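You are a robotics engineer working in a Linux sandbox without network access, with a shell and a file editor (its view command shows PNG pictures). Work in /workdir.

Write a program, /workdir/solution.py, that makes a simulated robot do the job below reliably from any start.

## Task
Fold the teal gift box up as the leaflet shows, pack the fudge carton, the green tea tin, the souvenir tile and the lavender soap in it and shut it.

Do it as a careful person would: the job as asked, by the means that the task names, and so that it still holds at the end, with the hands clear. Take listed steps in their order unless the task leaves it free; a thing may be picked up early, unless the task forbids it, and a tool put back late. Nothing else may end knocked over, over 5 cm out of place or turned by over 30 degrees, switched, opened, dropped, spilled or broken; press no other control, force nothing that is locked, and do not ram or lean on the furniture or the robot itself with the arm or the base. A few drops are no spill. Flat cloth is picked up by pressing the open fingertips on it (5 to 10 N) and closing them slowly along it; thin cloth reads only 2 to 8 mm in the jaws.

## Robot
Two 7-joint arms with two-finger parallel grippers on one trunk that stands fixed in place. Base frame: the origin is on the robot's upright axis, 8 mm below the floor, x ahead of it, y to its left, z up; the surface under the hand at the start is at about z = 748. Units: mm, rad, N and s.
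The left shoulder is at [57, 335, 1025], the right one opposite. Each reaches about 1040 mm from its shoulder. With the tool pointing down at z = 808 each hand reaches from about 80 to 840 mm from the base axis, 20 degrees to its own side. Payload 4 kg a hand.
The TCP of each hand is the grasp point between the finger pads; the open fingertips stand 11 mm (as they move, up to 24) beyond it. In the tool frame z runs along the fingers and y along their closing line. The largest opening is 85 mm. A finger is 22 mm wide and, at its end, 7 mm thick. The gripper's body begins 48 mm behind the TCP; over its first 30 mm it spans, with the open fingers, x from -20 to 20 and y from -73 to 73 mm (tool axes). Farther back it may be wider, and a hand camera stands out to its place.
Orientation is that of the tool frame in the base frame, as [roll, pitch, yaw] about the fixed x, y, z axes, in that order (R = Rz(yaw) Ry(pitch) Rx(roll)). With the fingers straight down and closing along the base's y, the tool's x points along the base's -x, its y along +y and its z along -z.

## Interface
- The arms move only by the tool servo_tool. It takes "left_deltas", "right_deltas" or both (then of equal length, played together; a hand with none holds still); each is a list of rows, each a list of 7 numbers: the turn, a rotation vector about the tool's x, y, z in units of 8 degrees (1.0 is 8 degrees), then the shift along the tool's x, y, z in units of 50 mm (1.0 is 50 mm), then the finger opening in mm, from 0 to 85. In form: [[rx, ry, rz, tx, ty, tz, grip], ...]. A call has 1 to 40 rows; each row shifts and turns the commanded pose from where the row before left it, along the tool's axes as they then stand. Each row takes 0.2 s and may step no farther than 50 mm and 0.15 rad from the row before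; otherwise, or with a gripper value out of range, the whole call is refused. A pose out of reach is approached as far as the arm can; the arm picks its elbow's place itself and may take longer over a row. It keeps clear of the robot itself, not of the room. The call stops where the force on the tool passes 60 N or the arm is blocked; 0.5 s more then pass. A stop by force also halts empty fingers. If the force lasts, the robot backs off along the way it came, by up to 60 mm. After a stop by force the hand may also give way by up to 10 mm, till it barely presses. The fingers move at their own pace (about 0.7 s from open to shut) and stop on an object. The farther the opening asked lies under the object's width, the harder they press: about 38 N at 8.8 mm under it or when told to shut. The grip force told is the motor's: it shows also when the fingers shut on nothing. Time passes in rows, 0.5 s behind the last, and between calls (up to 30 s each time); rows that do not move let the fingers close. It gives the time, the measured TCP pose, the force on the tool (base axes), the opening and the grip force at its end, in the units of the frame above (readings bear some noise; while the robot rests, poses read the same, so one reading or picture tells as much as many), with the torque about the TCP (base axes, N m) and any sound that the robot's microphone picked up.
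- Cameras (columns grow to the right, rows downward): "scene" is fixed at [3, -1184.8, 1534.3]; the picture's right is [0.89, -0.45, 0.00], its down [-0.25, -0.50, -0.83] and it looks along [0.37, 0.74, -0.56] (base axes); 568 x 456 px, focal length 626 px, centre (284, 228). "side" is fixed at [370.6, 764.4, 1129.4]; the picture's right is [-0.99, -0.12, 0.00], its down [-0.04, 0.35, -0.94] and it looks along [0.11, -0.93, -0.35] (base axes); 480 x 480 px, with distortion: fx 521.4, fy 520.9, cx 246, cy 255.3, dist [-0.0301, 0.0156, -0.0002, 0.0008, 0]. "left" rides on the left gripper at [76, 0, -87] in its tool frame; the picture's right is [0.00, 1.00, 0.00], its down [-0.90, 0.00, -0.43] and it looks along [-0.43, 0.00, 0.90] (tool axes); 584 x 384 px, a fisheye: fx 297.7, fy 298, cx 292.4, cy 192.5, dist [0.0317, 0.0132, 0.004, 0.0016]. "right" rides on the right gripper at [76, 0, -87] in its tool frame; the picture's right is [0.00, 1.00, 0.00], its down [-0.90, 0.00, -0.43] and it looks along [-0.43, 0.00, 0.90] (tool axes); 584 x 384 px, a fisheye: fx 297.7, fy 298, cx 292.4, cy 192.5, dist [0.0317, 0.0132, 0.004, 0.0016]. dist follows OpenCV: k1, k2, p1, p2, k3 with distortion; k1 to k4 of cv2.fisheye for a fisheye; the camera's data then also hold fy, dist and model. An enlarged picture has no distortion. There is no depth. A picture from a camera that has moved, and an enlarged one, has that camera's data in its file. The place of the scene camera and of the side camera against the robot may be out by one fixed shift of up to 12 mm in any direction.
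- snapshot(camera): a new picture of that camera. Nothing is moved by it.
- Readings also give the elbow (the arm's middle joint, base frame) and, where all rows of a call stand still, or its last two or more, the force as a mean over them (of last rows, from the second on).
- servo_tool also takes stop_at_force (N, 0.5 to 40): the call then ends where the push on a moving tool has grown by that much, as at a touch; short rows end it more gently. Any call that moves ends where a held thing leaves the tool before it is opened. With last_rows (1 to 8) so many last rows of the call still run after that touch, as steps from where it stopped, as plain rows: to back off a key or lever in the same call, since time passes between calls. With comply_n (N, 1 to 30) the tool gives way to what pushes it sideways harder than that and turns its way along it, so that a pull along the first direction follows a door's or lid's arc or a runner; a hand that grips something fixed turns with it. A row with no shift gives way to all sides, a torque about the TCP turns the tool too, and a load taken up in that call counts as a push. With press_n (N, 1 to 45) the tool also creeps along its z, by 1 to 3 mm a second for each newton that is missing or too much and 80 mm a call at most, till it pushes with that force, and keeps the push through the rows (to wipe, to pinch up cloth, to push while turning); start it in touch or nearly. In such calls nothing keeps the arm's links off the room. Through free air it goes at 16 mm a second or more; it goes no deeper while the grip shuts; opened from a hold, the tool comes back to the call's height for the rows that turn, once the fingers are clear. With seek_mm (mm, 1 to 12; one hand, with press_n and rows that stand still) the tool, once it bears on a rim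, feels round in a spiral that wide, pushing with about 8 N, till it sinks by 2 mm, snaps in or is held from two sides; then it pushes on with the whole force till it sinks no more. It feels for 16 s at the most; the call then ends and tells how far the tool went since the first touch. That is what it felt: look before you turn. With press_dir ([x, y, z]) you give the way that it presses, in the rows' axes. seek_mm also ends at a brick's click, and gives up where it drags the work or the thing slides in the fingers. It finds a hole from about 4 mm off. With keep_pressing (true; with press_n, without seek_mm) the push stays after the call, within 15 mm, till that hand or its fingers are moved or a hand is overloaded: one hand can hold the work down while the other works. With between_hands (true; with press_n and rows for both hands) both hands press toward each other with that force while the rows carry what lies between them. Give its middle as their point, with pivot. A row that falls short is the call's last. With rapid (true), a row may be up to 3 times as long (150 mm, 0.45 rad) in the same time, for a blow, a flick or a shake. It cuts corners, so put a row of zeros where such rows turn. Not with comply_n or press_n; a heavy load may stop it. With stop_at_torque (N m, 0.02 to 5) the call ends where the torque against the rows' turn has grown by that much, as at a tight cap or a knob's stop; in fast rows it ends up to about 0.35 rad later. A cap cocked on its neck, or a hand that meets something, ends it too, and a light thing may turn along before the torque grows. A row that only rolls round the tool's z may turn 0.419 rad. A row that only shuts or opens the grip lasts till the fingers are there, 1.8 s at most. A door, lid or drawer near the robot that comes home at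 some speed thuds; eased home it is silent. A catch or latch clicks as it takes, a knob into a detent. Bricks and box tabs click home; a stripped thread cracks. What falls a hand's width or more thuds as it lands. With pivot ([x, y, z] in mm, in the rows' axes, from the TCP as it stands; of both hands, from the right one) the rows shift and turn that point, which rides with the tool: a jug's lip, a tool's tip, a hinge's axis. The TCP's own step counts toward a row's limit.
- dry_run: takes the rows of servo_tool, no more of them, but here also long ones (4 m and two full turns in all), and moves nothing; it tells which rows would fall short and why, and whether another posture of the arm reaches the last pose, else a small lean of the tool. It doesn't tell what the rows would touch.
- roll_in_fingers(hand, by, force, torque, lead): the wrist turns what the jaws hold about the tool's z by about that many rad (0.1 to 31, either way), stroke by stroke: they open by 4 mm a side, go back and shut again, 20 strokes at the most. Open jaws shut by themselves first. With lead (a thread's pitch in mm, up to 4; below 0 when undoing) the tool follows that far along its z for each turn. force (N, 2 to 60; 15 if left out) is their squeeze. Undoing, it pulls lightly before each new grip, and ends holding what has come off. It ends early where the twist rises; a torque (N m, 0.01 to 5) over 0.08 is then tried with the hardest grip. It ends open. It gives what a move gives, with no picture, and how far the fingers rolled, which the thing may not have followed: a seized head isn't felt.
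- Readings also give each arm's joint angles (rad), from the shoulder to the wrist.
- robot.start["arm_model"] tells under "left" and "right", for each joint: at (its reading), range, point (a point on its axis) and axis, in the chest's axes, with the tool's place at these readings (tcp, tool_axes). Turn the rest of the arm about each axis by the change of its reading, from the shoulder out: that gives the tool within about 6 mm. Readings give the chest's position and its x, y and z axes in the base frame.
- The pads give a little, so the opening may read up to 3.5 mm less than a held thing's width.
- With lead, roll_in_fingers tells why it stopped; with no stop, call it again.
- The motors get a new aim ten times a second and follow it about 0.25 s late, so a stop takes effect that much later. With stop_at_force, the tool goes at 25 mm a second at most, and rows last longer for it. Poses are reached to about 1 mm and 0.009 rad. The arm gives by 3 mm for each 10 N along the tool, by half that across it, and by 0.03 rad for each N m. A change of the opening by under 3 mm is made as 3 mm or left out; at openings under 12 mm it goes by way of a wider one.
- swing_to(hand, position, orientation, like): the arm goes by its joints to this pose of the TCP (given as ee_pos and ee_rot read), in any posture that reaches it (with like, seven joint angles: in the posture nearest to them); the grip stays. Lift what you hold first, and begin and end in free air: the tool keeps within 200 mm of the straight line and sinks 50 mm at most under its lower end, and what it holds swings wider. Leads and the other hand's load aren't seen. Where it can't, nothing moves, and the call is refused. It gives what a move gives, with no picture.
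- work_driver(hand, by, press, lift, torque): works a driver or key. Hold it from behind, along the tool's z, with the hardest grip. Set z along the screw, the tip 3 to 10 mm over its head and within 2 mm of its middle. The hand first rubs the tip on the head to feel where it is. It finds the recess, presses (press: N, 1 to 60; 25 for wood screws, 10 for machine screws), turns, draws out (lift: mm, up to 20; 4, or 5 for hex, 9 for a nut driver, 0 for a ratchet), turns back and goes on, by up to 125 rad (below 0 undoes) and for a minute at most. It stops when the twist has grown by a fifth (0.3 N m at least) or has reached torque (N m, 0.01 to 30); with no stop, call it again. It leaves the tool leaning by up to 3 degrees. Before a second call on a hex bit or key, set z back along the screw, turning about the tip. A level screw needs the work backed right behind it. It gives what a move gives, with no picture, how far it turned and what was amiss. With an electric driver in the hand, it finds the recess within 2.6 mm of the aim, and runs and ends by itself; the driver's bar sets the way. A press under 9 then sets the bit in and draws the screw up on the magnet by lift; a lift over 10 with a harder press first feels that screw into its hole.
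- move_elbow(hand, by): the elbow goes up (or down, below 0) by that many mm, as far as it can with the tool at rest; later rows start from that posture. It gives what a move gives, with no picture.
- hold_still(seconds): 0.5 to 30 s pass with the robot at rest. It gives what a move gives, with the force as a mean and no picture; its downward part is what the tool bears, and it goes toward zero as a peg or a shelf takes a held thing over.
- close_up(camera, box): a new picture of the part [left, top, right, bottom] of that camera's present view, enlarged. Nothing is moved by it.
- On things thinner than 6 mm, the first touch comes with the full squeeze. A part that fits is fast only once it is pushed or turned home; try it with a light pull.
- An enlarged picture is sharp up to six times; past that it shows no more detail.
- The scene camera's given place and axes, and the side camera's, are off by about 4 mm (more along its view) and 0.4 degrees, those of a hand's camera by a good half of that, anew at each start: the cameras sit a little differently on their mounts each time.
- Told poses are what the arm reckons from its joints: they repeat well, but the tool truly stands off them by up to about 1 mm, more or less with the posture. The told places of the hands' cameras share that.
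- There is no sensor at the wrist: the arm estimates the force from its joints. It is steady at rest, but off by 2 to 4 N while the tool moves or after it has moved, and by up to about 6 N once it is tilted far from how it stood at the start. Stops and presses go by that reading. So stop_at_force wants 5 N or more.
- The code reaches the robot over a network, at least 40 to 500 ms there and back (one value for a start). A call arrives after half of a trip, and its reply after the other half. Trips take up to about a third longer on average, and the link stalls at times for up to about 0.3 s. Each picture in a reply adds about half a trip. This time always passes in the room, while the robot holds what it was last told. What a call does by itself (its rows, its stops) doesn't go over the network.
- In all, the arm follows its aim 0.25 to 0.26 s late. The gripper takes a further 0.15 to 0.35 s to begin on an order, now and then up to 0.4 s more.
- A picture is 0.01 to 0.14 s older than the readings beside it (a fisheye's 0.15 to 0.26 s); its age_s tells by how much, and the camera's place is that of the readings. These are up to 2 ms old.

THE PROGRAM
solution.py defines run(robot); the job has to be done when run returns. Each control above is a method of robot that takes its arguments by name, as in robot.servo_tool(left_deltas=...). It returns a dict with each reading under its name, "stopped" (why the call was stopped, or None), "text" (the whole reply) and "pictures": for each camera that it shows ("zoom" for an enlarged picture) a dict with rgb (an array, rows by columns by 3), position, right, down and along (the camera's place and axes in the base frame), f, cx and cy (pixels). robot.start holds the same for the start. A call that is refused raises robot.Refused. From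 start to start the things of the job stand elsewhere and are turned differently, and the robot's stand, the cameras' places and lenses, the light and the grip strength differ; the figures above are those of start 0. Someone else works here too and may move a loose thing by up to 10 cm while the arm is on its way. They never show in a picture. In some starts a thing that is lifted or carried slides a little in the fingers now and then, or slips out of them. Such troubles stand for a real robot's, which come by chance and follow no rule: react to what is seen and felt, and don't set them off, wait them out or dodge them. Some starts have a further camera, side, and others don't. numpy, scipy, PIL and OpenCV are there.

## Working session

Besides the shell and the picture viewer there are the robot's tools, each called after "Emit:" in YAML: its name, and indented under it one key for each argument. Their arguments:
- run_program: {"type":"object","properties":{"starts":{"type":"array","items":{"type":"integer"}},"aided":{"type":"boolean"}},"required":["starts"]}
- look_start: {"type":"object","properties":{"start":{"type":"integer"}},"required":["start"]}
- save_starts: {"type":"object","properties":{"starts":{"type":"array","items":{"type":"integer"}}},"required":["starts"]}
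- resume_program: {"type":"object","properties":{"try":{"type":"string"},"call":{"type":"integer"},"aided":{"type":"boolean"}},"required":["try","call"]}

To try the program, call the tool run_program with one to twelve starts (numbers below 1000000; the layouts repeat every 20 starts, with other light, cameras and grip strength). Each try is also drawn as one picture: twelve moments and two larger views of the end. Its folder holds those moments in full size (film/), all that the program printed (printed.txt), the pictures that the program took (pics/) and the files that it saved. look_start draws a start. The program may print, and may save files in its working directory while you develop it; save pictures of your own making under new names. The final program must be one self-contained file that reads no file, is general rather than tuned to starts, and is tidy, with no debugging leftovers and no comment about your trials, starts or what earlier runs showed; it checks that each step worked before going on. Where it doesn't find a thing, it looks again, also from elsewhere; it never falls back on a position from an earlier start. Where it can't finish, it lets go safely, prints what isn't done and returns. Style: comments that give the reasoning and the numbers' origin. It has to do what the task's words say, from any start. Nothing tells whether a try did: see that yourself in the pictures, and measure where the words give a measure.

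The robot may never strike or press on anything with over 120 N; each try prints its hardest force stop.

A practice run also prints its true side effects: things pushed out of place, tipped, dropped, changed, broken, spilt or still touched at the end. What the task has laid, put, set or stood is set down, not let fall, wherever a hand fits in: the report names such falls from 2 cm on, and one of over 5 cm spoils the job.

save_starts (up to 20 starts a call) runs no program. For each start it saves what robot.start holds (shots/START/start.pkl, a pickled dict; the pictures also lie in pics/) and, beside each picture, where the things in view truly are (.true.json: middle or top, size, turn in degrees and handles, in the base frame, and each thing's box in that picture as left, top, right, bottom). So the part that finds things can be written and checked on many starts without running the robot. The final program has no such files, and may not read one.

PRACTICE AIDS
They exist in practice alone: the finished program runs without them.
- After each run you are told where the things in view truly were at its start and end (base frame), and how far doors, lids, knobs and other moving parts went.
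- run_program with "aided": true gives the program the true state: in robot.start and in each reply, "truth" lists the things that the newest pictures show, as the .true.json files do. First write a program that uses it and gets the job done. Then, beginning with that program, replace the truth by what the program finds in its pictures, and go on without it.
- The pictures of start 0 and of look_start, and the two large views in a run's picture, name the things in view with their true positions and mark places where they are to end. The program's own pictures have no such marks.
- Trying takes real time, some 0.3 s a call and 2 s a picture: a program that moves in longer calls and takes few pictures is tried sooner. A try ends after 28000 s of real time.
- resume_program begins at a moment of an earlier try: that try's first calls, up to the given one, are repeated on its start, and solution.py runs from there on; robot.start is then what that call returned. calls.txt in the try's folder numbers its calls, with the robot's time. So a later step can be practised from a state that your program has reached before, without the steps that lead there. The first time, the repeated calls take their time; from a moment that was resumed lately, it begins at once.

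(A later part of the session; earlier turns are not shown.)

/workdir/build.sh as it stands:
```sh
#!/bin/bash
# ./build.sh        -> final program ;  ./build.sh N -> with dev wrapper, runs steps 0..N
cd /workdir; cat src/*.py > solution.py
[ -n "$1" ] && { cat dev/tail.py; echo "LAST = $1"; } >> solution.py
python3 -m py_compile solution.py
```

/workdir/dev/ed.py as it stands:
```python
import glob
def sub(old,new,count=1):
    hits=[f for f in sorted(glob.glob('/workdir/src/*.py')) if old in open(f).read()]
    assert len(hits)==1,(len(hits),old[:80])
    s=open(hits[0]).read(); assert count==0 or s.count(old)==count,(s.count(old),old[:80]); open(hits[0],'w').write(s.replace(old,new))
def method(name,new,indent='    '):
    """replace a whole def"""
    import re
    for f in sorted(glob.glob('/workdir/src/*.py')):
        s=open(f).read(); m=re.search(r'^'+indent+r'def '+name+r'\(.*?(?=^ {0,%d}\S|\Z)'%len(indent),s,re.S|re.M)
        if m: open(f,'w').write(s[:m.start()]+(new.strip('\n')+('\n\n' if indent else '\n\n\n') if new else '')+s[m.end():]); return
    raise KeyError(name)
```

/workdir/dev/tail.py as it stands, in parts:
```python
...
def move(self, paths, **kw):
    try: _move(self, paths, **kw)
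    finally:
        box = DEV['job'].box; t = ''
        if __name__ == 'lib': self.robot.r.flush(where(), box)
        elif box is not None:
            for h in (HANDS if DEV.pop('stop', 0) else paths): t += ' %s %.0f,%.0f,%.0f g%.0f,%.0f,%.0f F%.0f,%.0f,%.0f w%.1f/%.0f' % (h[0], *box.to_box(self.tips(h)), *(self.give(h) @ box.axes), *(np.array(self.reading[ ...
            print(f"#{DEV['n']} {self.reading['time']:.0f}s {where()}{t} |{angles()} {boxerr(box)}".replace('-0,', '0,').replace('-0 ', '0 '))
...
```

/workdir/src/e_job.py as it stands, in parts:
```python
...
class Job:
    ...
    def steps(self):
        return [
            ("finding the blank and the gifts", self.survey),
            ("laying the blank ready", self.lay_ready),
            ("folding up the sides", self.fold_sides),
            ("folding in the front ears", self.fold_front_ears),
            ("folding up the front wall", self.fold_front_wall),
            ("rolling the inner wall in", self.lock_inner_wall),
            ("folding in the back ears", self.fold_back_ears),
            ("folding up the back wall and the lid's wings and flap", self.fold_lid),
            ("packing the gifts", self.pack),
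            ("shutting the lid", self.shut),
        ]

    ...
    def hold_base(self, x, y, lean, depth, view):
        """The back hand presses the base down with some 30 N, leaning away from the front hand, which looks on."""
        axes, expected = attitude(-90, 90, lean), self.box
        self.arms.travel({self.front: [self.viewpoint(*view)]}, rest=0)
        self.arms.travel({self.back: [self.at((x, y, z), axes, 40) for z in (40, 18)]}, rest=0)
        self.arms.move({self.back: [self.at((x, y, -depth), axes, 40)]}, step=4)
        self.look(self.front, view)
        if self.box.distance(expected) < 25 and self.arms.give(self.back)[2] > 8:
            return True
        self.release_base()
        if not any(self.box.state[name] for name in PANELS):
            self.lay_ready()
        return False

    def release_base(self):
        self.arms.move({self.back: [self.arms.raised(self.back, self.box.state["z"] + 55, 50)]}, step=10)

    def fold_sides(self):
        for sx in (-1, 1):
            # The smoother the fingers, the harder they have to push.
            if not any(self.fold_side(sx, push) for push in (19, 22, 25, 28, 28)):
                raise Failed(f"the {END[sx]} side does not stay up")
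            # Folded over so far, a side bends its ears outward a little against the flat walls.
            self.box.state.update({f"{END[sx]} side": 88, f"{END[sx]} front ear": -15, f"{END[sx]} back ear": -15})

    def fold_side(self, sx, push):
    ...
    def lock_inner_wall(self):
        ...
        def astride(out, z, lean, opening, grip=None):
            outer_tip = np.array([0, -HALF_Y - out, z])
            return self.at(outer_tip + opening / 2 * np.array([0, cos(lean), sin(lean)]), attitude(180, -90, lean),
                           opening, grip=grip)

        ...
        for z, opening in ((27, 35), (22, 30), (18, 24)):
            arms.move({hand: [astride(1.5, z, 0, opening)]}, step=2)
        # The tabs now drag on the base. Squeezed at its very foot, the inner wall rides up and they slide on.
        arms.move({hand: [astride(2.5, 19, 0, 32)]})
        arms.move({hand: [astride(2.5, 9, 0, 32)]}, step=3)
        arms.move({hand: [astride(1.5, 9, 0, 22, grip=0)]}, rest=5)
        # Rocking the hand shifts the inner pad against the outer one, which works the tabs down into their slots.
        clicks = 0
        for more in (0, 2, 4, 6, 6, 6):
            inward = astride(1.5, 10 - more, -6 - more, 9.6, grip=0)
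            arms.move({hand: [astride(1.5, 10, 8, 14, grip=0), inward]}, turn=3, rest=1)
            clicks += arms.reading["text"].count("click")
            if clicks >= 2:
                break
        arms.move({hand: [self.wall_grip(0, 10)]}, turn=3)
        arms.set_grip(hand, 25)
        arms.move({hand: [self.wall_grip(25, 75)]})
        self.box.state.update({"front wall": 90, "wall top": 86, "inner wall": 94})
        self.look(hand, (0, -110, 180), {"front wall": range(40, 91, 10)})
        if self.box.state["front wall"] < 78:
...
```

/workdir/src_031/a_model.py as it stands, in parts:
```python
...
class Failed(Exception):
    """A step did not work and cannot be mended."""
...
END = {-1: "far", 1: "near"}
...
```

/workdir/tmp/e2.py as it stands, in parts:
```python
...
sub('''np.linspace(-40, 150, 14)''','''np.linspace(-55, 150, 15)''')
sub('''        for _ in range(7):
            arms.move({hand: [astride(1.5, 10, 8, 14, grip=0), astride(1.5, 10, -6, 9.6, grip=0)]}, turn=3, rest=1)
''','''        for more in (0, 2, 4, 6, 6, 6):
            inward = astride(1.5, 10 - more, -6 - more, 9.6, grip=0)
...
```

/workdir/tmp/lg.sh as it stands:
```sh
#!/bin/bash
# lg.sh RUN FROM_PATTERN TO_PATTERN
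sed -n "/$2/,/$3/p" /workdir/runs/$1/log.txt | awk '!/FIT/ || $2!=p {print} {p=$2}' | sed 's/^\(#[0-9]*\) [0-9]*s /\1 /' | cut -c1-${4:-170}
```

```bash
cd /workdir && tmp/lg.sh 034_start148 'STEP 5' 'FAILED' 135 | sed 's/lock_inner_wall//' | head -46
```

```text
== STEP 5 rolling the inner wall in after call 124 t=283
#125 :1122 l -1,-183,52 g0,0,1 F-2,1,2 w60.5/0 | fw=47 ffe=83 fs=81 nbe=-37 nfe=89 ns=88 wt=31 true(0,2,0 0.6°)
#126 :1123 l 0,-108,55 g0,0,0 F-4,-1,4 w60.5/0 | fw=75 iw=2 ffe=86 wt=46 true(0,1,0 0.6°)
#127 :1124 l 0,-68,35 g0,1,2 F-1,1,2 w40.2/1 | fw=89 iw=71 ffe=92 fs=86 nfe=91 wt=59 true(0,1,0 0.6°)
   NOTE stopped in row 3 (left hand): the held thing left the tool; the commanded pose is now the measured one
#129 :1126 l 0,-70,28 g0,0,1 F-1,0,3 w36.0/1 r 2,55,10 g-3,-2,13 F0,3,28 w40.9/4 | iw=73 ffe=90 nfe=90 wt=67 true(0,1,0 
#130 :1126 l -1,-73,25 g-1,0,3 F-1,-1,5 w27.6/2 | iw=82 fs=88 wt=70 true(0,1,0 0.6°)
#131 :1126 l -1,-76,20 g-1,0,2 F-1,1,5 w22.8/2 | iw=87 wt=73 true(0,1,0 0.6°)
#132 :1128 l -1,-72,20 g-1,1,1 F-2,1,3 w32.5/1 | iw=80 wt=70 true(0,1,0 0.6°)
#133 :1129 l 0,-73,9 g0,0,0 F-1,3,1 w32.5/1 | iw=86 true(0,1,0 0.6°)
#134 :1130 l 0,-82,5 g0,-5,-3 F-3,-3,-1 w9.1/40 | iw=111 true(0,1,0 0.6°)
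#135 :1135 l 0,-83,12 g0,-1,2 F4,-3,1 w9.4/40 | bw=2 fw=90 wt=68 true(0,1,0 0.6° t2)
#136 :1135 l -1,-83,12 g-1,-1,5 F5,-5,5 w10.8/40 | true(0,1,0 -0.4° t2)
#137 :1135 l -1,-84,10 g-1,-2,5 F3,-10,6 w12.9/39 | true(0,1,0 -0.4° t1)
#138 :1135 l -2,-85,8 g-1,-3,5 F3,-9,8 w14.7/38 | bw=0 true(0,1,0 -0.4° t1)
#139 :1135 l -2,-85,8 g-1,-3,5 F1,-9,7 w15.0/38 | true(0,1,0 -0.4°)
#140 :1135 l -2,-85,7 g-1,-2,4 F0,-7,6 w15.0/38 | true(0,1,0 -0.4°)
#141 :1139 l -1,-82,8 g-1,1,-2 F-6,2,-6 w9.1/39 | iw=120 wt=60 true(0,1,0 -0.4°)
#142 :1140 l -1,-82,9 g-1,1,-1 F-3,3,0 w25.2/1 | iw=110 true(0,1,0 0.6°)
#143 :1141 l 0,-84,75 g0,0,0 F0,2,-1 w24.8/0 | fw=52 iw=71 ffe=83 fs=83 wt=39 true(0,1,0 0.6°)
#144 :1143 l 48,-110,156 g0,0,0 F-1,3,-2 w85.0/0 | true(0,1,0 0.6°)
  FIT #145 :1143 n=65 x=487.2 y=66.7 h=-90.5 fw=50.9 true(4,1,-0 1.5°) 
#146 :1122 l -1,-182,52 g-1,0,1 F-5,1,3 w60.5/0 | true(4,1,0 1.5°)
#147 :1123 l 0,-107,54 g0,0,0 F-4,1,1 w60.5/0 | true(4,1,0 1.5°)
#148 :1124 l 0,-68,36 g0,1,2 F0,-2,5 w40.2/2 | fw=90 iw=91 ffe=91 wt=38 true(4,1,0 1.5°)
#149 :1126 l -1,-71,30 g-1,0,3 F1,-1,6 w33.9/3 | iw=99 fs=85 wt=40 true(4,1,0 1.5°)
   NOTE stopped in row 3 (left hand): the held thing left the tool; the commanded pose is now the measured one
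#151 :1126 l 0,-73,22 g0,0,0 F0,-2,2 w30.8/2 r 5,55,10 g-3,-2,13 F-1,2,28 w40.9/4 | iw=101 ffe=90 fs=86 wt=49 true(4,1,0
#152 :1126 l 0,-77,20 g0,-1,3 F1,-2,5 w22.0/4 | iw=109 wt=52 true(4,1,0 1.5°)
#153 :1128 l 0,-73,19 g0,0,0 F-2,-1,0 w31.8/1 | iw=98 true(4,1,0 1.5°)
#154 :1129 l 0,-73,9 g0,0,0 F-1,1,1 w31.5/1 | iw=101 wt=54 true(4,1,0 1.5°)
#155 :1130 l 0,-83,7 g0,-5,-2 F0,-5,-1 w9.1/40 | iw=120 fs=88 wt=60 true(4,1,0 1.5°)
#156 :1135 l 0,-83,13 g0,-1,3 F1,-2,0 w10.1/40 | bw=2 iw=117 wt=63 true(4,1,0 0.5° t2)
#157 :1135 l 0,-83,11 g0,-1,4 F4,-6,4 w11.5/39 | iw=114 wt=65 true(4,1,0 0.5° t1)
#158 :1135 l 0,-84,9 g-1,-2,4 F2,-6,5 w13.6/38 | bw=1 iw=113 wt=67 true(4,1,0 0.5°)
#159 :1135 l -1,-85,7 g-1,-3,4 F1,-7,9 w15.0/38 | true(3,1,0 0.5°)
#160 :1135 l -1,-85,7 g-1,-3,4 F0,-7,7 w15.0/38 | true(3,1,0 0.5°)
#161 :1135 l -1,-85,7 g-1,-3,4 F2,-7,7 w15.0/37 | true(3,1,0 0.5°)
#162 :1139 l -1,-83,9 g-1,1,-1 F-2,1,-6 w9.4/40 | iw=119 wt=60 true(3,1,0 0.5°)
#163 :1140 l -1,-82,9 g-1,1,-1 F1,3,0 w25.2/1 | iw=110 true(3,1,0 0.5°)
#164 :1141 l 0,-83,75 g0,1,0 F-1,-1,-2 w24.8/0 | fw=52 iw=72 ffe=83 fs=83 wt=39 true(3,1,0 0.5°)
#165 :1143 l 48,-109,155 g0,1,-1 F-2,2,-1 w85.0/0 | true(3,1,0 0.5°)
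  FIT #166 :1143 n=60 x=487.5 y=66.6 h=-90.7 fw=50.6 true(3,1,-0 0.7°) 
#167 :1122 l 0,-183,52 g0,0,1 F-4,0,2 w59.8/0 | true(3,1,0 0.7°)
#168 :1123 l 0,-107,55 g0,0,1 F-3,0,1 w59.8/0 | true(3,1,0 0.7°)
#169 :1124 l 0,-68,37 g0,1,4 F2,-2,5 w39.2/2 | fw=90 iw=91 ffe=92 wt=36 true(3,1,0 0.7°)
```

```bash
cd /workdir && cat > tmp/e3.py <<'E'
from ed import *
sub('''        for more in (0, 2, 4, 6, 6, 6):
            inward = astride(1.5, 10 - more, -6 - more, 9.6, grip=0)
            arms.move({hand: [astride(1.5, 10, 8, 14, grip=0), inward]}, turn=3, rest=1)
''','''        for _ in range(7):
            arms.move({hand: [astride(1.5, 10, 8, 14, grip=0), astride(1.5, 10, -6, 9.6, grip=0)]}, turn=3, rest=1)
''')
sub('''            # The smoother the fingers, the harder they have to push.
            if not any(self.fold_side(sx, push) for push in (19, 22, 25, 28, 28)):
                raise Failed(f"the {END[sx]} side does not stay up")
            # Folded over so far, a side bends its ears outward a little against the flat walls.
            self.box.state.update({f"{END[sx]} side": 88, f"{END[sx]} front ear": -15, f"{END[sx]} back ear": -15})
''','''            name = f"{END[sx]} side"
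            for push in (19, 22, 25, 28, 28):    # the smoother the fingers, the harder they have to push
                self.fold_side(sx, push)
                if self.box.state[name] > 85:    # leaning out more, it would lift its ear against the inner wall
                    break
            if self.box.state[name] < 80:
                raise Failed(f"the {name} does not stay up")
            # Folded over so far, a side bends its ears outward a little against the flat walls.
            self.box.state.update({name: 88, f"{END[sx]} front ear": -15, f"{END[sx]} back ear": -15})
''')
sub('''        self.release_base()
        return self.box.state[name] > 80
''','''        self.release_base()
''')
E
PYTHONPATH=dev python3 tmp/e3.py && ./build.sh 9 && awk 'length>120' src/*.py
```

```text
(no output)
```

Emit:
run_program:
  starts: [148,153,156,159,124,161,162,165]
  aided: true

```text
start 148: the program ran to its end; ended at 645 s after 303 calls; force stops 0; side effects: none; picture: runs/035_start148/film.png
truly, at the start (base frame, mm): teal gift box middle [562.0, 52.0, 737.0], turned 170.0 degrees; fudge carton middle [326.0, 248.0, 745.0], turned -56.0 degrees; teal gift box inside top [562.0, 50.0, 738.0], turned 170.0 degrees; green tea tin middle [354.0, 110.0, 746.0], turned 2.0 degrees; souvenir tile middle [294.0, 410.0, 743.0], turned 109.0 degrees; lavender soap middle [329.0, -335.0, 745.0], turned -46.0 degrees; teal gift box right back ear middle [425.0, -38.0, 737.0], turned to 0.0 degrees (shut 90.0, open 0.0); teal gift box back wall middle [542.0, -61.0, 737.0], turned to -0.0 degrees (shut 90.0, open 0.0); teal gift box right lid wing middle [415.0, -153.0, 737.0], turned to 0.0 degrees (shut 90.0, open 0.0); teal gift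 box lid middle [522.0, -168.0, 737.0], turned to 0.0 degrees (shut 90.0, open 0.0); teal gift box right side middle [445.0, 73.0, 737.0], turned to 0.0 degrees (shut 90.0, open 0.0); teal gift box left back ear middle [659.0, -80.0, 737.0], turned to 0.0 degrees (shut 90.0, open 0.0); teal gift box lid flap middle [504.0, -271.0, 737.0], turned to 0.0 degrees (shut 90.0, open 0.0); teal gift box left lid wing middle [629.0, -191.0, 737.0], turned to 0.0 degrees (shut 90.0, open 0.0); teal gift box right front ear middle [465.0, 183.0, 737.0], turned to -0.0 degrees (shut 90.0, open 0.0); teal gift box left side middle [679.0, 31.0, 737.0], turned to 0.0 degrees (shut 90.0, open 0.0)
truly, at the end (base frame, mm): teal gift box middle [483.0, 71.0, 737.0], turned -180.0 degrees; fudge carton middle [448.0, 95.0, 748.0], turned -90.0 degrees; teal gift box inside top [483.0, 70.0, 738.0], turned -180.0 degrees; green tea tin middle [515.0, 106.0, 749.0], turned -60.0 degrees; souvenir tile middle [452.0, 22.0, 746.0], turned 0.0 degrees; lavender soap middle [518.0, 38.0, 748.0], turned 90.0 degrees; teal gift box wall top middle [483.0, 155.0, 792.0], turned to 82.6 degrees (shut 90.0, open 0.0); teal gift box right front ear middle [420.0, 154.0, 765.0], turned to 89.6 degrees (shut 90.0, open 0.0); teal gift box front wall middle [483.0, 158.0, 765.0], turned to 89.5 degrees (shut 90.0, open 0.0); teal gift box inner wall middle [483.0, 151.0, 766.0], turned to 96.6 degrees (shut 90.0, open 0.0); teal gift box lid flap middle [483.0, 146.0, 766.0], turned to 86.7 degrees (shut 90.0, open 0.0); teal gift box left front ear middle [545.0, 155.0, 765.0], turned to 89.6 degrees (shut 90.0, open 0.0); teal gift box lid middle [483.0, 64.0, 791.0], turned to 93.2 degrees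 (shut 90.0, open 0.0); teal gift box right lid wing middle [398.0, 67.0, 769.0], turned to 94.9 degrees (shut 90.0, open 0.0); teal gift box right side middle [391.0, 71.0, 765.0], turned to 89.4 degrees (shut 90.0, open 0.0); teal gift box left lid wing middle [568.0, 68.0, 769.0], turned to 95.0 degrees (shut 90.0, open 0.0)
truly, parts that move: teal gift box right back ear turns from 90 (shut) to 0 (open) degrees: 0 at the start, -32.4 to 144 on the way, 89.5 at the end; teal gift box back wall turns from 90 (shut) to 0 (open) degrees: -0 at the start, -0.2 to 90.5 on the way, 87.8 at the end; teal gift box right lid wing turns from 90 (shut) to 0 (open) degrees: 0 at the start, 0 to 161.1 on the way, 94.9 at the end; teal gift box lid turns from 90 (shut) to 0 (open) degrees: 0 at the start, -1.1 to 93.2 on the way, 93.2 at the end; teal gift box right side turns from 90 (shut) to 0 (open) degrees: 0 at the start, 0 to 148 on the way, 89.4 at the end; teal gift box left back ear turns from 90 (shut) to 0 (open) degrees: 0 at the start, -29.6 to 142.1 on the way, 89.7 at the end; teal gift box lid flap turns from 90 (shut) to 0 (open) degrees: 0 at the start, -1 to 110.8 on the way, 86.7 at the end; teal gift box left lid wing turns from 90 (shut) to 0 (open) degrees: 0 at the start, 0 to 161.6 on the way, 95 at the end

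start 153: the program ran to its end; ended at 656 s after 274 calls; force stops 0; side effects: none; picture: runs/035_start153/film.png
truly, at the start (base frame, mm): teal gift box middle [528.0, 107.0, 735.0], turned -151.0 degrees; fudge carton middle [534.0, 494.0, 744.0], turned 170.0 degrees; teal gift box inside top [529.0, 105.0, 737.0], turned -151.0 degrees; green tea tin middle [624.0, 361.0, 744.0], turned -37.0 degrees; souvenir tile middle [386.0, 372.0, 742.0], turned 112.0 degrees; lavender soap middle [490.0, -253.0, 744.0], turned 162.0 degrees; teal gift box right side middle [424.0, 49.0, 735.0], turned to 0.0 degrees (shut 90.0, open 0.0); teal gift box right back ear middle [479.0, -49.0, 735.0], turned to 0.0 degrees (shut 90.0, open 0.0); teal gift box right front ear middle [370.0, 148.0, 735.0], turned to -0.0 degrees (shut 90.0, open 0.0); teal gift box back wall middle [584.0, 7.0, 735.0], turned to -0.0 degrees (shut 90.0, open 0.0); teal gift box right lid wing middle [543.0, -144.0, 735.0], turned to 0.0 degrees (shut 90.0, open 0.0); teal gift box front wall middle [473.0, 207.0, 735.0], turned to -0.0 degrees (shut 90.0, open 0.0); teal gift box wall top middle [458.0, 234.0, 735.0], turned to -0.0 degrees (shut 90.0, open 0.0); teal gift box inner wall middle [443.0, 260.0, 735.0], turned to -0.0 degrees (shut 90.0, open 0.0); teal gift box left front ear middle [578.0, 263.0, 735.0], turned to -0.0 degrees (shut 90.0, open 0.0); teal gift box lid middle [636.0, -89.0, 735.0], turned to 0.0 degrees (shut 90.0, open 0.0)
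truly, at the end (base frame, mm): teal gift box middle [477.0, 52.0, 735.0], turned 180.0 degrees; fudge carton middle [442.0, 77.0, 747.0], turned 90.0 degrees; teal gift box inside top [477.0, 51.0, 737.0], turned 180.0 degrees; green tea tin middle [510.0, 86.0, 747.0], turned -91.0 degrees; souvenir tile middle [445.0, 3.0, 745.0], turned 90.0 degrees; lavender soap middle [513.0, 18.0, 747.0], turned -90.0 degrees; teal gift box wall top middle [478.0, 136.0, 791.0], turned to 84.0 degrees (shut 90.0, open 0.0); teal gift box right front ear middle [416.0, 136.0, 763.0], turned to 89.6 degrees (shut 90.0, open 0.0); teal gift box front wall middle [478.0, 139.0, 763.0], turned to 89.5 degrees (shut 90.0, open 0.0); teal gift box inner wall middle [478.0, 132.0, 764.0], turned to 95.2 degrees (shut 90.0, open 0.0); teal gift box lid flap middle [478.0, 128.0, 764.0], turned to 87.4 degrees (shut 90.0, open 0.0); teal gift box left front ear middle [540.0, 135.0, 763.0], turned to 89.6 degrees (shut 90.0, open 0.0); teal gift box lid middle [477.0, 46.0, 788.0], turned to 92.6 degrees (shut 90.0, open 0.0); teal gift box right lid wing middle [392.0, 50.0, 767.0], turned to 94.0 degrees (shut 90.0, open 0.0); teal gift box right side middle [386.0, 53.0, 763.0], turned to 89.8 degrees (shut 90.0, open 0.0); teal gift box back wall middle [477.0, -35.0, 763.0], turned to 88.6 degrees (shut 90.0, open 0.0)
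truly, parts that move: teal gift box right side turns from 90 (shut) to 0 (open) degrees: 0 at the start, 0 to 150.9 on the way, 89.8 at the end; teal gift box right back ear turns from 90 (shut) to 0 (open) degrees: 0 at the start, -44.3 to 144.7 on the way, 89.5 at the end; teal gift box right front ear turns from 90 (shut) to 0 (open) degrees: -0 at the start, -44.4 to 144.8 on the way, 89.6 at the end; teal gift box back wall turns from 90 (shut) to 0 (open) degrees: -0 at the start, -0.2 to 90.5 on the way, 88.6 at the end; teal gift box right lid wing turns from 90 (shut) to 0 (open) degrees: 0 at the start, 0 to 159 on the way, 94 at the end; teal gift box front wall turns from 90 (shut) to 0 (open) degrees: -0 at the start, -0 to 90.5 on the way, 89.5 at the end; teal gift box wall top turns from 90 (shut) to 0 (open) degrees: -0 at the start, -0 to 98.2 on the way, 84 at the end; teal gift box inner wall turns from 90 (shut) to 0 (open) degrees: -0 at the start, -3.9 to 101.4 on the way, 95.2 at the end

start 156: the program ran to its end; ended at 731 s after 311 calls; force stops 0; side effects: none; picture: runs/035_start156/film.png
truly, at the start (base frame, mm): teal gift box middle [632.0, 53.0, 749.0], turned 145.0 degrees; fudge carton middle [523.0, 370.0, 757.0], turned 115.0 degrees; teal gift box inside top [631.0, 51.0, 750.0], turned 145.0 degrees; green tea tin middle [504.0, 247.0, 758.0], turned 10.0 degrees; souvenir tile middle [622.0, 278.0, 755.0], turned -1.0 degrees; lavender soap middle [493.0, -404.0, 757.0], turned -145.0 degrees; teal gift box lid middle [506.0, -131.0, 749.0], turned to 0.0 degrees (shut 90.0, open 0.0); teal gift box back wall middle [567.0, -42.0, 749.0], turned to -0.0 degrees (shut 90.0, open 0.0);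 teal gift box left lid wing middle [593.0, -196.0, 749.0], turned to 0.0 degrees (shut 90.0, open 0.0); teal gift box right lid wing middle [414.0, -73.0, 749.0], turned to 0.0 degrees (shut 90.0, open 0.0); teal gift box left back ear middle [666.0, -108.0, 749.0], turned to 0.0 degrees (shut 90.0, open 0.0); teal gift box lid flap middle [447.0, -217.0, 749.0], turned to 0.0 degrees (shut 90.0, open 0.0); teal gift box right back ear middle [470.0, 27.0, 749.0], turned to 0.0 degrees (shut 90.0, open 0.0); teal gift box left side middle [730.0, -15.0, 749.0], turned to -0.0 degrees (shut 90.0, open 0.0); teal gift box right side middle [534.0, 120.0, 749.0], turned to 0.0 degrees (shut 90.0, open 0.0); teal gift box right front ear middle [598.0, 213.0, 749.0], turned to -0.0 degrees (shut 90.0, open 0.0)
truly, at the end (base frame, mm): teal gift box middle [525.0, 125.0, 749.0], turned -176.0 degrees; fudge carton middle [487.0, 145.0, 760.0], turned 94.0 degrees; teal gift box inside top [525.0, 123.0, 750.0], turned -176.0 degrees; green tea tin middle [553.0, 159.0, 761.0], turned -46.0 degrees; souvenir tile middle [496.0, 72.0, 758.0], turned -85.0 degrees; lavender soap middle [562.0, 93.0, 760.0], turned -85.0 degrees; teal gift box wall top middle [518.0, 208.0, 804.0], turned to 82.1 degrees (shut 90.0, open 0.0); teal gift box right front ear middle [456.0, 203.0, 777.0], turned to 89.6 degrees (shut 90.0, open 0.0); teal gift box front wall middle [518.0, 211.0, 777.0], turned to 89.5 degrees (shut 90.0, open 0.0); teal gift box inner wall middle [518.0, 204.0, 778.0], turned to 97.1 degrees (shut 90.0, open 0.0); teal gift box lid flap middle [519.0, 200.0, 778.0], turned to 86.8 degrees (shut 90.0, open 0.0); teal gift box left front ear middle [580.0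, 213.0, 777.0], turned to 89.6 degrees (shut 90.0, open 0.0); teal gift box lid middle [525.0, 118.0, 803.0], turned to 93.0 degrees (shut 90.0, open 0.0); teal gift box right lid wing middle [439.0, 114.0, 781.0], turned to 92.8 degrees (shut 90.0, open 0.0); teal gift box right side middle [433.0, 117.0, 777.0], turned to 89.4 degrees (shut 90.0, open 0.0); teal gift box left lid wing middle [609.0, 127.0, 781.0], turned to 97.2 degrees (shut 90.0, open 0.0)
truly, parts that move: teal gift box lid turns from 90 (shut) to 0 (open) degrees: 0 at the start, -1.1 to 93 on the way, 93 at the end; teal gift box back wall turns from 90 (shut) to 0 (open) degrees: -0 at the start, -0.1 to 90.5 on the way, 87.8 at the end; teal gift box left lid wing turns from 90 (shut) to 0 (open) degrees: 0 at the start, 0 to 164.9 on the way, 97.2 at the end; teal gift box right lid wing turns from 90 (shut) to 0 (open) degrees: 0 at the start, 0 to 157.3 on the way, 92.8 at the end; teal gift box left back ear turns from 90 (shut) to 0 (open) degrees: 0 at the start, -47.2 to 141.9 on the way, 89.7 at the end; teal gift box lid flap turns from 90 (shut) to 0 (open) degrees: 0 at the start, -1.3 to 111.2 on the way, 86.8 at the end; teal gift box right back ear turns from 90 (shut) to 0 (open) degrees: 0 at the start, -27.9 to 146.2 on the way, 89.7 at the end; teal gift box left side turns from 90 (shut) to 0 (open) degrees: -0 at the start, -0 to 151.7 on the way, 89.4 at the end

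start 159: the program ran to its end; ended at 748 s after 287 calls; force stops 0; side effects: none; picture: runs/035_start159/film.png
truly, at the start (base frame, mm): teal gift box middle [664.0, -197.0, 739.0], turned 15.0 degrees; fudge carton middle [478.0, 366.0, 748.0], turned -177.0 degrees; teal gift box inside top [663.0, -196.0, 741.0], turned 15.0 degrees; green tea tin middle [769.0, 171.0, 748.0], turned -55.0 degrees; souvenir tile middle [743.0, 292.0, 746.0], turned -56.0 degrees; lavender soap middle [486.0, -446.0, 748.0], turned -77.0 degrees; teal gift box left side middle [549.0, -229.0, 739.0], turned to 0.0 degrees (shut 90.0, open 0.0); teal gift box left back ear middle [519.0, -121.0, 739.0], turned to 0.0 degrees (shut 90.0, open 0.0); teal gift box left front ear middle [579.0, -338.0, 739.0], turned to -0.0 degrees (shut 90.0, open 0.0); teal gift box back wall middle [633.0, -87.0, 739.0], turned to -0.0 degrees (shut 90.0, open 0.0); teal gift box front wall middle [694.0, -308.0, 739.0], turned to -0.0 degrees (shut 90.0, open 0.0); teal gift box left lid wing middle [499.0, -8.0, 739.0], turned to 0.0 degrees (shut 90.0, open 0.0); teal gift box wall top middle [702.0, -337.0, 739.0], turned to -0.0 degrees (shut 90.0, open 0.0); teal gift box inner wall middle [710.0, -367.0, 739.0], turned to -0.0 degrees (shut 90.0, open 0.0); teal gift box lid middle [604.0, 18.0, 739.0], turned to 0.0 degrees (shut 90.0, open 0.0); teal gift box right side middle [778.0, -166.0, 739.0], turned to 0.0 degrees (shut 90.0, open 0.0)
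truly, at the end (base frame, mm): teal gift box middle [495.0, -84.0, 739.0], turned -1.0 degrees; fudge carton middle [457.0, -105.0, 751.0], turned 88.0 degrees; teal gift box inside top [495.0, -82.0, 741.0], turned -1.0 degrees; green tea tin middle [527.0, -119.0, 751.0], turned -122.0 degrees; souvenir tile middle [465.0, -35.0, 749.0], turned -91.0 degrees; lavender soap middle [534.0, -51.0, 751.0], turned -91.0 degrees; teal gift box wall top middle [493.0, -168.0, 795.0], turned to 84.2 degrees (shut 90.0, open 0.0); teal gift box left front ear middle [431.0, -166.0, 767.0], turned to 89.6 degrees (shut 90.0, open 0.0); teal gift box front wall middle [493.0, -171.0, 767.0], turned to 89.5 degrees (shut 90.0, open 0.0); teal gift box inner wall middle [493.0, -164.0, 768.0], turned to 95.0 degrees (shut 90.0, open 0.0); teal gift box lid flap middle [494.0, -159.0, 768.0], turned to 86.5 degrees (shut 90.0, open 0.0); teal gift box right front ear middle [556.0, -169.0, 767.0], turned to 89.6 degrees (shut 90.0, open 0.0); teal gift box lid middle [495.0, -77.0, 793.0], turned to 93.3 degrees (shut 90.0, open 0.0); teal gift box left lid wing middle [410.0, -78.0, 771.0], turned to 94.5 degrees (shut 90.0, open 0.0); teal gift box left side middle [404.0, -82.0, 767.0], turned to 89.9 degrees (shut 90.0, open 0.0); teal gift box right lid wing middle [580.0, -82.0, 771.0], turned to 96.4 degrees (shut 90.0, open 0.0)
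truly, parts that move: teal gift box left side turns from 90 (shut) to 0 (open) degrees: 0 at the start, -0.8 to 148.9 on the way, 89.9 at the end; teal gift box left back ear turns from 90 (shut) to 0 (open) degrees: 0 at the start, -36.6 to 146.5 on the way, 89.5 at the end; teal gift box left front ear turns from 90 (shut) to 0 (open) degrees: -0 at the start, -36.7 to 144.3 on the way, 89.6 at the end; teal gift box back wall turns from 90 (shut) to 0 (open) degrees: -0 at the start, -0.1 to 90.5 on the way, 87.8 at the end; teal gift box front wall turns from 90 (shut) to 0 (open) degrees: -0 at the start, -0 to 90.6 on the way, 89.5 at the end; teal gift box left lid wing turns from 90 (shut) to 0 (open) degrees: 0 at the start, 0 to 159.8 on the way, 94.5 at the end; teal gift box wall top turns from 90 (shut) to 0 (open) degrees: -0 at the start, -0 to 98.3 on the way, 84.2 at the end; teal gift box inner wall turns from 90 (shut) to 0 (open) degrees: -0 at the start, -3.1 to 109.4 on the way, 95 at the end

start 124: the program ran to its end; ended at 671 s after 294 calls; force stops 0; side effects: none; picture: runs/035_start124/film.png
truly, at the start (base frame, mm): teal gift box middle [549.0, 108.0, 745.0], turned 162.0 degrees; fudge carton middle [406.0, 390.0, 753.0], turned 155.0 degrees; teal gift box inside top [548.0, 107.0, 746.0], turned 162.0 degrees; green tea tin middle [692.0, 314.0, 754.0], turned 50.0 degrees; souvenir tile middle [679.0, 450.0, 751.0], turned 108.0 degrees; lavender soap middle [597.0, -300.0, 753.0], turned -178.0 degrees; teal gift box right back ear middle [401.0, 39.0, 745.0], turned to 0.0 degrees (shut 90.0, open 0.0); teal gift box right lid wing middle [375.0, -73.0, 745.0], turned to 0.0 degrees (shut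 90.0, open 0.0); teal gift box back wall middle [513.0, 0.0, 745.0], turned to -0.0 degrees (shut 90.0, open 0.0); teal gift box lid middle [479.0, -104.0, 745.0], turned to 0.0 degrees (shut 90.0, open 0.0); teal gift box right side middle [436.0, 146.0, 745.0], turned to 0.0 degrees (shut 90.0, open 0.0); teal gift box lid flap middle [446.0, -203.0, 745.0], turned to 0.0 degrees (shut 90.0, open 0.0); teal gift box left lid wing middle [581.0, -141.0, 745.0], turned to 0.0 degrees (shut 90.0, open 0.0); teal gift box left back ear middle [627.0, -36.0, 745.0], turned to 0.0 degrees (shut 90.0, open 0.0); teal gift box right front ear middle [471.0, 252.0, 745.0], turned to -0.0 degrees (shut 90.0, open 0.0); teal gift box inner wall middle [604.0, 275.0, 745.0], turned to -0.0 degrees (shut 90.0, open 0.0)
truly, at the end (base frame, mm): teal gift box middle [515.0, 116.0, 745.0], turned -176.0 degrees; fudge carton middle [477.0, 137.0, 756.0], turned 94.0 degrees; teal gift box inside top [515.0, 114.0, 746.0], turned -176.0 degrees; green tea tin middle [544.0, 151.0, 757.0], turned -11.0 degrees; souvenir tile middle [486.0, 65.0, 754.0], turned 4.0 degrees; lavender soap middle [553.0, 84.0, 756.0], turned -86.0 degrees; teal gift box wall top middle [509.0, 199.0, 800.0], turned to 82.5 degrees (shut 90.0, open 0.0); teal gift box right front ear middle [447.0, 195.0, 773.0], turned to 89.6 degrees (shut 90.0, open 0.0); teal gift box front wall middle [509.0, 203.0, 773.0], turned to 89.5 degrees (shut 90.0, open 0.0); teal gift box inner wall middle [510.0, 196.0, 774.0], turned to 96.7 degrees (shut 90.0, open 0.0); teal gift box lid flap middle [510.0, 191.0, 774.0], turned to 86.6 degrees (shut 90.0, open 0.0); teal gift box left front ear middle [572.0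, 203.0, 773.0], turned to 89.6 degrees (shut 90.0, open 0.0); teal gift box lid middle [515.0, 109.0, 799.0], turned to 93.2 degrees (shut 90.0, open 0.0); teal gift box right lid wing middle [429.0, 107.0, 777.0], turned to 92.3 degrees (shut 90.0, open 0.0); teal gift box right side middle [423.0, 110.0, 773.0], turned to 89.4 degrees (shut 90.0, open 0.0); teal gift box left lid wing middle [599.0, 118.0, 777.0], turned to 97.4 degrees (shut 90.0, open 0.0)
truly, parts that move: teal gift box right back ear turns from 90 (shut) to 0 (open) degrees: 0 at the start, -27.9 to 144.3 on the way, 89.7 at the end; teal gift box right lid wing turns from 90 (shut) to 0 (open) degrees: 0 at the start, 0 to 156.8 on the way, 92.3 at the end; teal gift box back wall turns from 90 (shut) to 0 (open) degrees: -0 at the start, -0 to 90.5 on the way, 87.8 at the end; teal gift box lid turns from 90 (shut) to 0 (open) degrees: 0 at the start, -1.1 to 93.2 on the way, 93.2 at the end; teal gift box right side turns from 90 (shut) to 0 (open) degrees: 0 at the start, 0 to 146.8 on the way, 89.4 at the end; teal gift box lid flap turns from 90 (shut) to 0 (open) degrees: 0 at the start, -1.2 to 110.6 on the way, 86.6 at the end; teal gift box left lid wing turns from 90 (shut) to 0 (open) degrees: 0 at the start, 0 to 165.2 on the way, 97.4 at the end; teal gift box left back ear turns from 90 (shut) to 0 (open) degrees: 0 at the start, -27.9 to 143.1 on the way, 89.7 at the end

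start 161: the program ran to its end; ended at 690 s after 280 calls; force stops 0; side effects: none; picture: runs/035_start161/film.png
truly, at the start (base frame, mm): teal gift box middle [506.0, 10.0, 735.0], turned -32.0 degrees; fudge carton middle [444.0, 251.0, 744.0], turned -154.0 degrees; teal gift box inside top [506.0, 12.0, 737.0], turned -32.0 degrees; green tea tin middle [638.0, 411.0, 744.0], turned -131.0 degrees; souvenir tile middle [729.0, 382.0, 742.0], turned -27.0 degrees; lavender soap middle [514.0, -341.0, 744.0], turned -43.0 degrees; teal gift box left lid wing middle [535.0, 260.0, 735.0], turned to 0.0 degrees (shut 90.0, open 0.0); teal gift box lid middle [624.0, 199.0, 735.0], turned to 0.0 degrees (shut 90.0, open 0.0); teal gift box lid flap middle [680.0, 288.0, 735.0], turned to 0.0 degrees (shut 90.0, open 0.0); teal gift box left back ear middle [465.0, 169.0, 735.0], turned to 0.0 degrees (shut 90.0, open 0.0); teal gift box back wall middle [566.0, 107.0, 735.0], turned to -0.0 degrees (shut 90.0, open 0.0); teal gift box wall top middle [428.0, -113.0, 735.0], turned to -0.0 degrees (shut 90.0, open 0.0); teal gift box inner wall middle [412.0, -138.0, 735.0], turned to -0.0 degrees (shut 90.0, open 0.0); teal gift box front wall middle [445.0, -86.0, 735.0], turned to -0.0 degrees (shut 90.0, open 0.0); teal gift box right front ear middle [546.0, -148.0, 735.0], turned to -0.0 degrees (shut 90.0, open 0.0); teal gift box right lid wing middle [718.0, 145.0, 735.0], turned to 0.0 degrees (shut 90.0, open 0.0)
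truly, at the end (base frame, mm): teal gift box middle [458.0, -54.0, 735.0], turned 1.0 degrees; fudge carton middle [423.0, -78.0, 747.0], turned 91.0 degrees; teal gift box inside top [458.0, -52.0, 737.0], turned 1.0 degrees; green tea tin middle [490.0, -88.0, 747.0], turned 167.0 degrees; souvenir tile middle [425.0, -6.0, 745.0], turned -89.0 degrees; lavender soap middle [492.0, -20.0, 747.0], turned 91.0 degrees; teal gift box wall top middle [459.0, -138.0, 791.0], turned to 83.3 degrees (shut 90.0, open 0.0); teal gift box front wall middle [459.0, -141.0, 763.0], turned to 89.5 degrees (shut 90.0, open 0.0); teal gift box left front ear middle [397.0, -139.0, 763.0], turned to 89.6 degrees (shut 90.0, open 0.0); teal gift box inner wall middle [459.0, -134.0, 764.0], turned to 95.9 degrees (shut 90.0, open 0.0); teal gift box lid flap middle [459.0, -129.0, 765.0], turned to 86.8 degrees (shut 90.0, open 0.0); teal gift box right front ear middle [522.0, -136.0, 763.0], turned to 89.6 degrees (shut 90.0, open 0.0); teal gift box lid middle [457.0, -47.0, 789.0], turned to 93.0 degrees (shut 90.0, open 0.0); teal gift box left lid wing middle [373.0, -52.0, 768.0], turned to 95.7 degrees (shut 90.0, open 0.0); teal gift box left side middle [366.0, -56.0, 763.0], turned to 89.4 degrees (shut 90.0, open 0.0); teal gift box back wall middle [456.0, 34.0, 763.0], turned to 87.8 degrees (shut 90.0, open 0.0)
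truly, parts that move: teal gift box left lid wing turns from 90 (shut) to 0 (open) degrees: 0 at the start, 0 to 162.2 on the way, 95.7 at the end; teal gift box lid turns from 90 (shut) to 0 (open) degrees: 0 at the start, -1.1 to 93 on the way, 93 at the end; teal gift box lid flap turns from 90 (shut) to 0 (open) degrees: 0 at the start, -1.4 to 112.3 on the way, 86.8 at the end; teal gift box left back ear turns from 90 (shut) to 0 (open) degrees: 0 at the start, -27.9 to 143.7 on the way, 89.7 at the end; teal gift box back wall turns from 90 (shut) to 0 (open) degrees: -0 at the start, -0 to 90.5 on the way, 87.8 at the end; teal gift box wall top turns from 90 (shut) to 0 (open) degrees: -0 at the start, -0 to 98.2 on the way, 83.3 at the end; teal gift box inner wall turns from 90 (shut) to 0 (open) degrees: -0 at the start, -3.9 to 100.4 on the way, 95.9 at the end; teal gift box front wall turns from 90 (shut) to 0 (open) degrees: -0 at the start, -0 to 90.5 on the way, 89.5 at the end

start 162: the program ran to its end; ended at 643 s after 285 calls; force stops 0; side effects: none; picture: runs/035_start162/film.png
truly, at the start (base frame, mm): teal gift box middle [601.0, 192.0, 733.0], turned 160.0 degrees; fudge carton middle [510.0, 465.0, 742.0], turned 54.0 degrees; teal gift box inside top [601.0, 190.0, 735.0], turned 160.0 degrees; green tea tin middle [740.0, 444.0, 742.0], turned 133.0 degrees; souvenir tile middle [461.0, 359.0, 740.0], turned 177.0 degrees; lavender soap middle [674.0, -229.0, 742.0], turned -112.0 degrees; teal gift box right front ear middle [528.0, 338.0, 733.0], turned to -0.0 degrees (shut 90.0, open 0.0); teal gift box right lid wing middle [422.0, 16.0, 733.0], turned to 0.0 degrees (shut 90.0, open 0.0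); teal gift box inner wall middle [662.0, 357.0, 733.0], turned to -0.0 degrees (shut 90.0, open 0.0); teal gift box wall top middle [651.0, 328.0, 733.0], turned to -0.0 degrees (shut 90.0, open 0.0); teal gift box front wall middle [641.0, 299.0, 733.0], turned to -0.0 degrees (shut 90.0, open 0.0); teal gift box lid flap middle [489.0, -116.0, 733.0], turned to 0.0 degrees (shut 90.0, open 0.0); teal gift box lid middle [525.0, -18.0, 733.0], turned to 0.0 degrees (shut 90.0, open 0.0); teal gift box right side middle [490.0, 233.0, 733.0], turned to 0.0 degrees (shut 90.0, open 0.0); teal gift box right back ear middle [451.0, 127.0, 733.0], turned to 0.0 degrees (shut 90.0, open 0.0); teal gift box back wall middle [562.0, 84.0, 733.0], turned to -0.0 degrees (shut 90.0, open 0.0)
truly, at the end (base frame, mm): teal gift box middle [503.0, 95.0, 733.0], turned -177.0 degrees; fudge carton middle [465.0, 116.0, 745.0], turned -87.0 degrees; teal gift box inside top [504.0, 93.0, 735.0], turned -177.0 degrees; green tea tin middle [532.0, 129.0, 745.0], turned 78.0 degrees; souvenir tile middle [474.0, 45.0, 743.0], turned 93.0 degrees; lavender soap middle [542.0, 65.0, 745.0], turned -86.0 degrees; teal gift box wall top middle [499.0, 178.0, 789.0], turned to 82.6 degrees (shut 90.0, open 0.0); teal gift box right front ear middle [437.0, 174.0, 761.0], turned to 89.6 degrees (shut 90.0, open 0.0); teal gift box front wall middle [499.0, 181.0, 761.0], turned to 89.5 degrees (shut 90.0, open 0.0); teal gift box inner wall middle [499.0, 174.0, 762.0], turned to 96.6 degrees (shut 90.0, open 0.0); teal gift box lid flap middle [499.0, 170.0, 762.0], turned to 86.5 degrees (shut 90.0, open 0.0); teal gift box left front ear middle [561.0, 181.0, 761.0], turned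 to 89.6 degrees (shut 90.0, open 0.0); teal gift box lid middle [504.0, 88.0, 787.0], turned to 93.3 degrees (shut 90.0, open 0.0); teal gift box right lid wing middle [418.0, 86.0, 765.0], turned to 93.3 degrees (shut 90.0, open 0.0); teal gift box right side middle [412.0, 90.0, 761.0], turned to 89.5 degrees (shut 90.0, open 0.0); teal gift box left lid wing middle [588.0, 95.0, 765.0], turned to 96.2 degrees (shut 90.0, open 0.0)
truly, parts that move: teal gift box right front ear turns from 90 (shut) to 0 (open) degrees: -0 at the start, -29.5 to 143.7 on the way, 89.6 at the end; teal gift box right lid wing turns from 90 (shut) to 0 (open) degrees: 0 at the start, 0 to 158.2 on the way, 93.3 at the end; teal gift box inner wall turns from 90 (shut) to 0 (open) degrees: -0 at the start, -3.1 to 108.3 on the way, 96.6 at the end; teal gift box wall top turns from 90 (shut) to 0 (open) degrees: -0 at the start, -0 to 98.3 on the way, 82.6 at the end; teal gift box front wall turns from 90 (shut) to 0 (open) degrees: -0 at the start, -0 to 90.5 on the way, 89.5 at the end; teal gift box lid flap turns from 90 (shut) to 0 (open) degrees: 0 at the start, -1.2 to 112.5 on the way, 86.5 at the end; teal gift box lid turns from 90 (shut) to 0 (open) degrees: 0 at the start, -1.1 to 93.3 on the way, 93.3 at the end; teal gift box right side turns from 90 (shut) to 0 (open) degrees: 0 at the start, -0.1 to 147.3 on the way, 89.5 at the end

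start 165: the program ran to its end; ended at 648 s after 303 calls; force stops 0; side effects: none; picture: runs/035_start165/film.png
truly, at the start (base frame, mm): teal gift box middle [638.0, 63.0, 735.0], turned 166.0 degrees; fudge carton middle [548.0, 337.0, 743.0], turned 169.0 degrees; teal gift box inside top [638.0, 61.0, 736.0], turned 166.0 degrees; green tea tin middle [824.0, 244.0, 744.0], turned 151.0 degrees; souvenir tile middle [464.0, 245.0, 741.0], turned 33.0 degrees; lavender soap middle [701.0, -334.0, 743.0], turned -48.0 degrees; teal gift box right front ear middle [549.0, 200.0, 735.0], turned to -0.0 degrees (shut 90.0, open 0.0); teal gift box right lid wing middle [479.0, -132.0, 735.0], turned to 0.0 degrees (shut 90.0, open 0.0); teal gift box lid middle [586.0, -154.0, 735.0], turned to 0.0 degrees (shut 90.0, open 0.0); teal gift box lid flap middle [561.0, -256.0, 735.0], turned to 0.0 degrees (shut 90.0, open 0.0); teal gift box inner wall middle [680.0, 233.0, 735.0], turned to -0.0 degrees (shut 90.0, open 0.0); teal gift box right back ear middle [496.0, -18.0, 735.0], turned to 0.0 degrees (shut 90.0, open 0.0); teal gift box wall top middle [673.0, 204.0, 735.0], turned to -0.0 degrees (shut 90.0, open 0.0); teal gift box back wall middle [611.0, -48.0, 735.0], turned to -0.0 degrees (shut 90.0, open 0.0); teal gift box front wall middle [665.0, 174.0, 735.0], turned to -0.0 degrees (shut 90.0, open 0.0); teal gift box left lid wing middle [690.0, -183.0, 735.0], turned to 0.0 degrees (shut 90.0, open 0.0)
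truly, at the end (base frame, mm): teal gift box middle [504.0, 97.0, 735.0], turned -176.0 degrees; fudge carton middle [466.0, 119.0, 746.0], turned 94.0 degrees; teal gift box inside top [504.0, 95.0, 736.0], turned -176.0 degrees; green tea tin middle [534.0, 133.0, 747.0], turned 94.0 degrees; souvenir tile middle [475.0, 47.0, 744.0], turned 4.0 degrees; lavender soap middle [542.0, 67.0, 746.0], turned 94.0 degrees; teal gift box wall top middle [498.0, 180.0, 790.0], turned to 82.8 degrees (shut 90.0, open 0.0); teal gift box right front ear middle [436.0, 175.0, 762.0], turned to 89.6 degrees (shut 90.0, open 0.0); teal gift box front wall middle [497.0, 183.0, 762.0], turned to 89.5 degrees (shut 90.0, open 0.0); teal gift box inner wall middle [498.0, 176.0, 763.0], turned to 96.4 degrees (shut 90.0, open 0.0); teal gift box lid flap middle [498.0, 172.0, 764.0], turned to 86.7 degrees (shut 90.0, open 0.0); teal gift box left front ear middle [560.0, 185.0, 762.0], turned to 89.6 degrees (shut 90.0, open 0.0); teal gift box lid middle [505.0, 90.0, 788.0], turned to 93.1 degrees (shut 90.0, open 0.0); teal gift box right lid wing middle [419.0, 86.0, 767.0], turned to 94.0 degrees (shut 90.0, open 0.0); teal gift box right side middle [413.0, 90.0, 762.0], turned to 89.4 degrees (shut 90.0, open 0.0); teal gift box left lid wing middle [589.0, 99.0, 767.0], turned to 96.5 degrees (shut 90.0, open 0.0)
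truly, parts that move: teal gift box right front ear turns from 90 (shut) to 0 (open) degrees: -0 at the start, -27.9 to 143.8 on the way, 89.6 at the end; teal gift box right lid wing turns from 90 (shut) to 0 (open) degrees: 0 at the start, 0 to 159.7 on the way, 94 at the end; teal gift box lid turns from 90 (shut) to 0 (open) degrees: 0 at the start, -1 to 93.1 on the way, 93.1 at the end; teal gift box lid flap turns from 90 (shut) to 0 (open) degrees: 0 at the start, -1.4 to 110.9 on the way, 86.7 at the end; teal gift box inner wall turns from 90 (shut) to 0 (open) degrees: -0 at the start, -3.4 to 109.2 on the way, 96.4 at the end; teal gift box right back ear turns from 90 (shut) to 0 (open) degrees: 0 at the start, -27.9 to 147.3 on the way, 89.5 at the end; teal gift box wall top turns from 90 (shut) to 0 (open) degrees: -0 at the start, -0 to 98.3 on the way, 82.8 at the end; teal gift box back wall turns from 90 (shut) to 0 (open) degrees: -0 at the start, -0 to 90.5 on the way, 87.8 at the end
```

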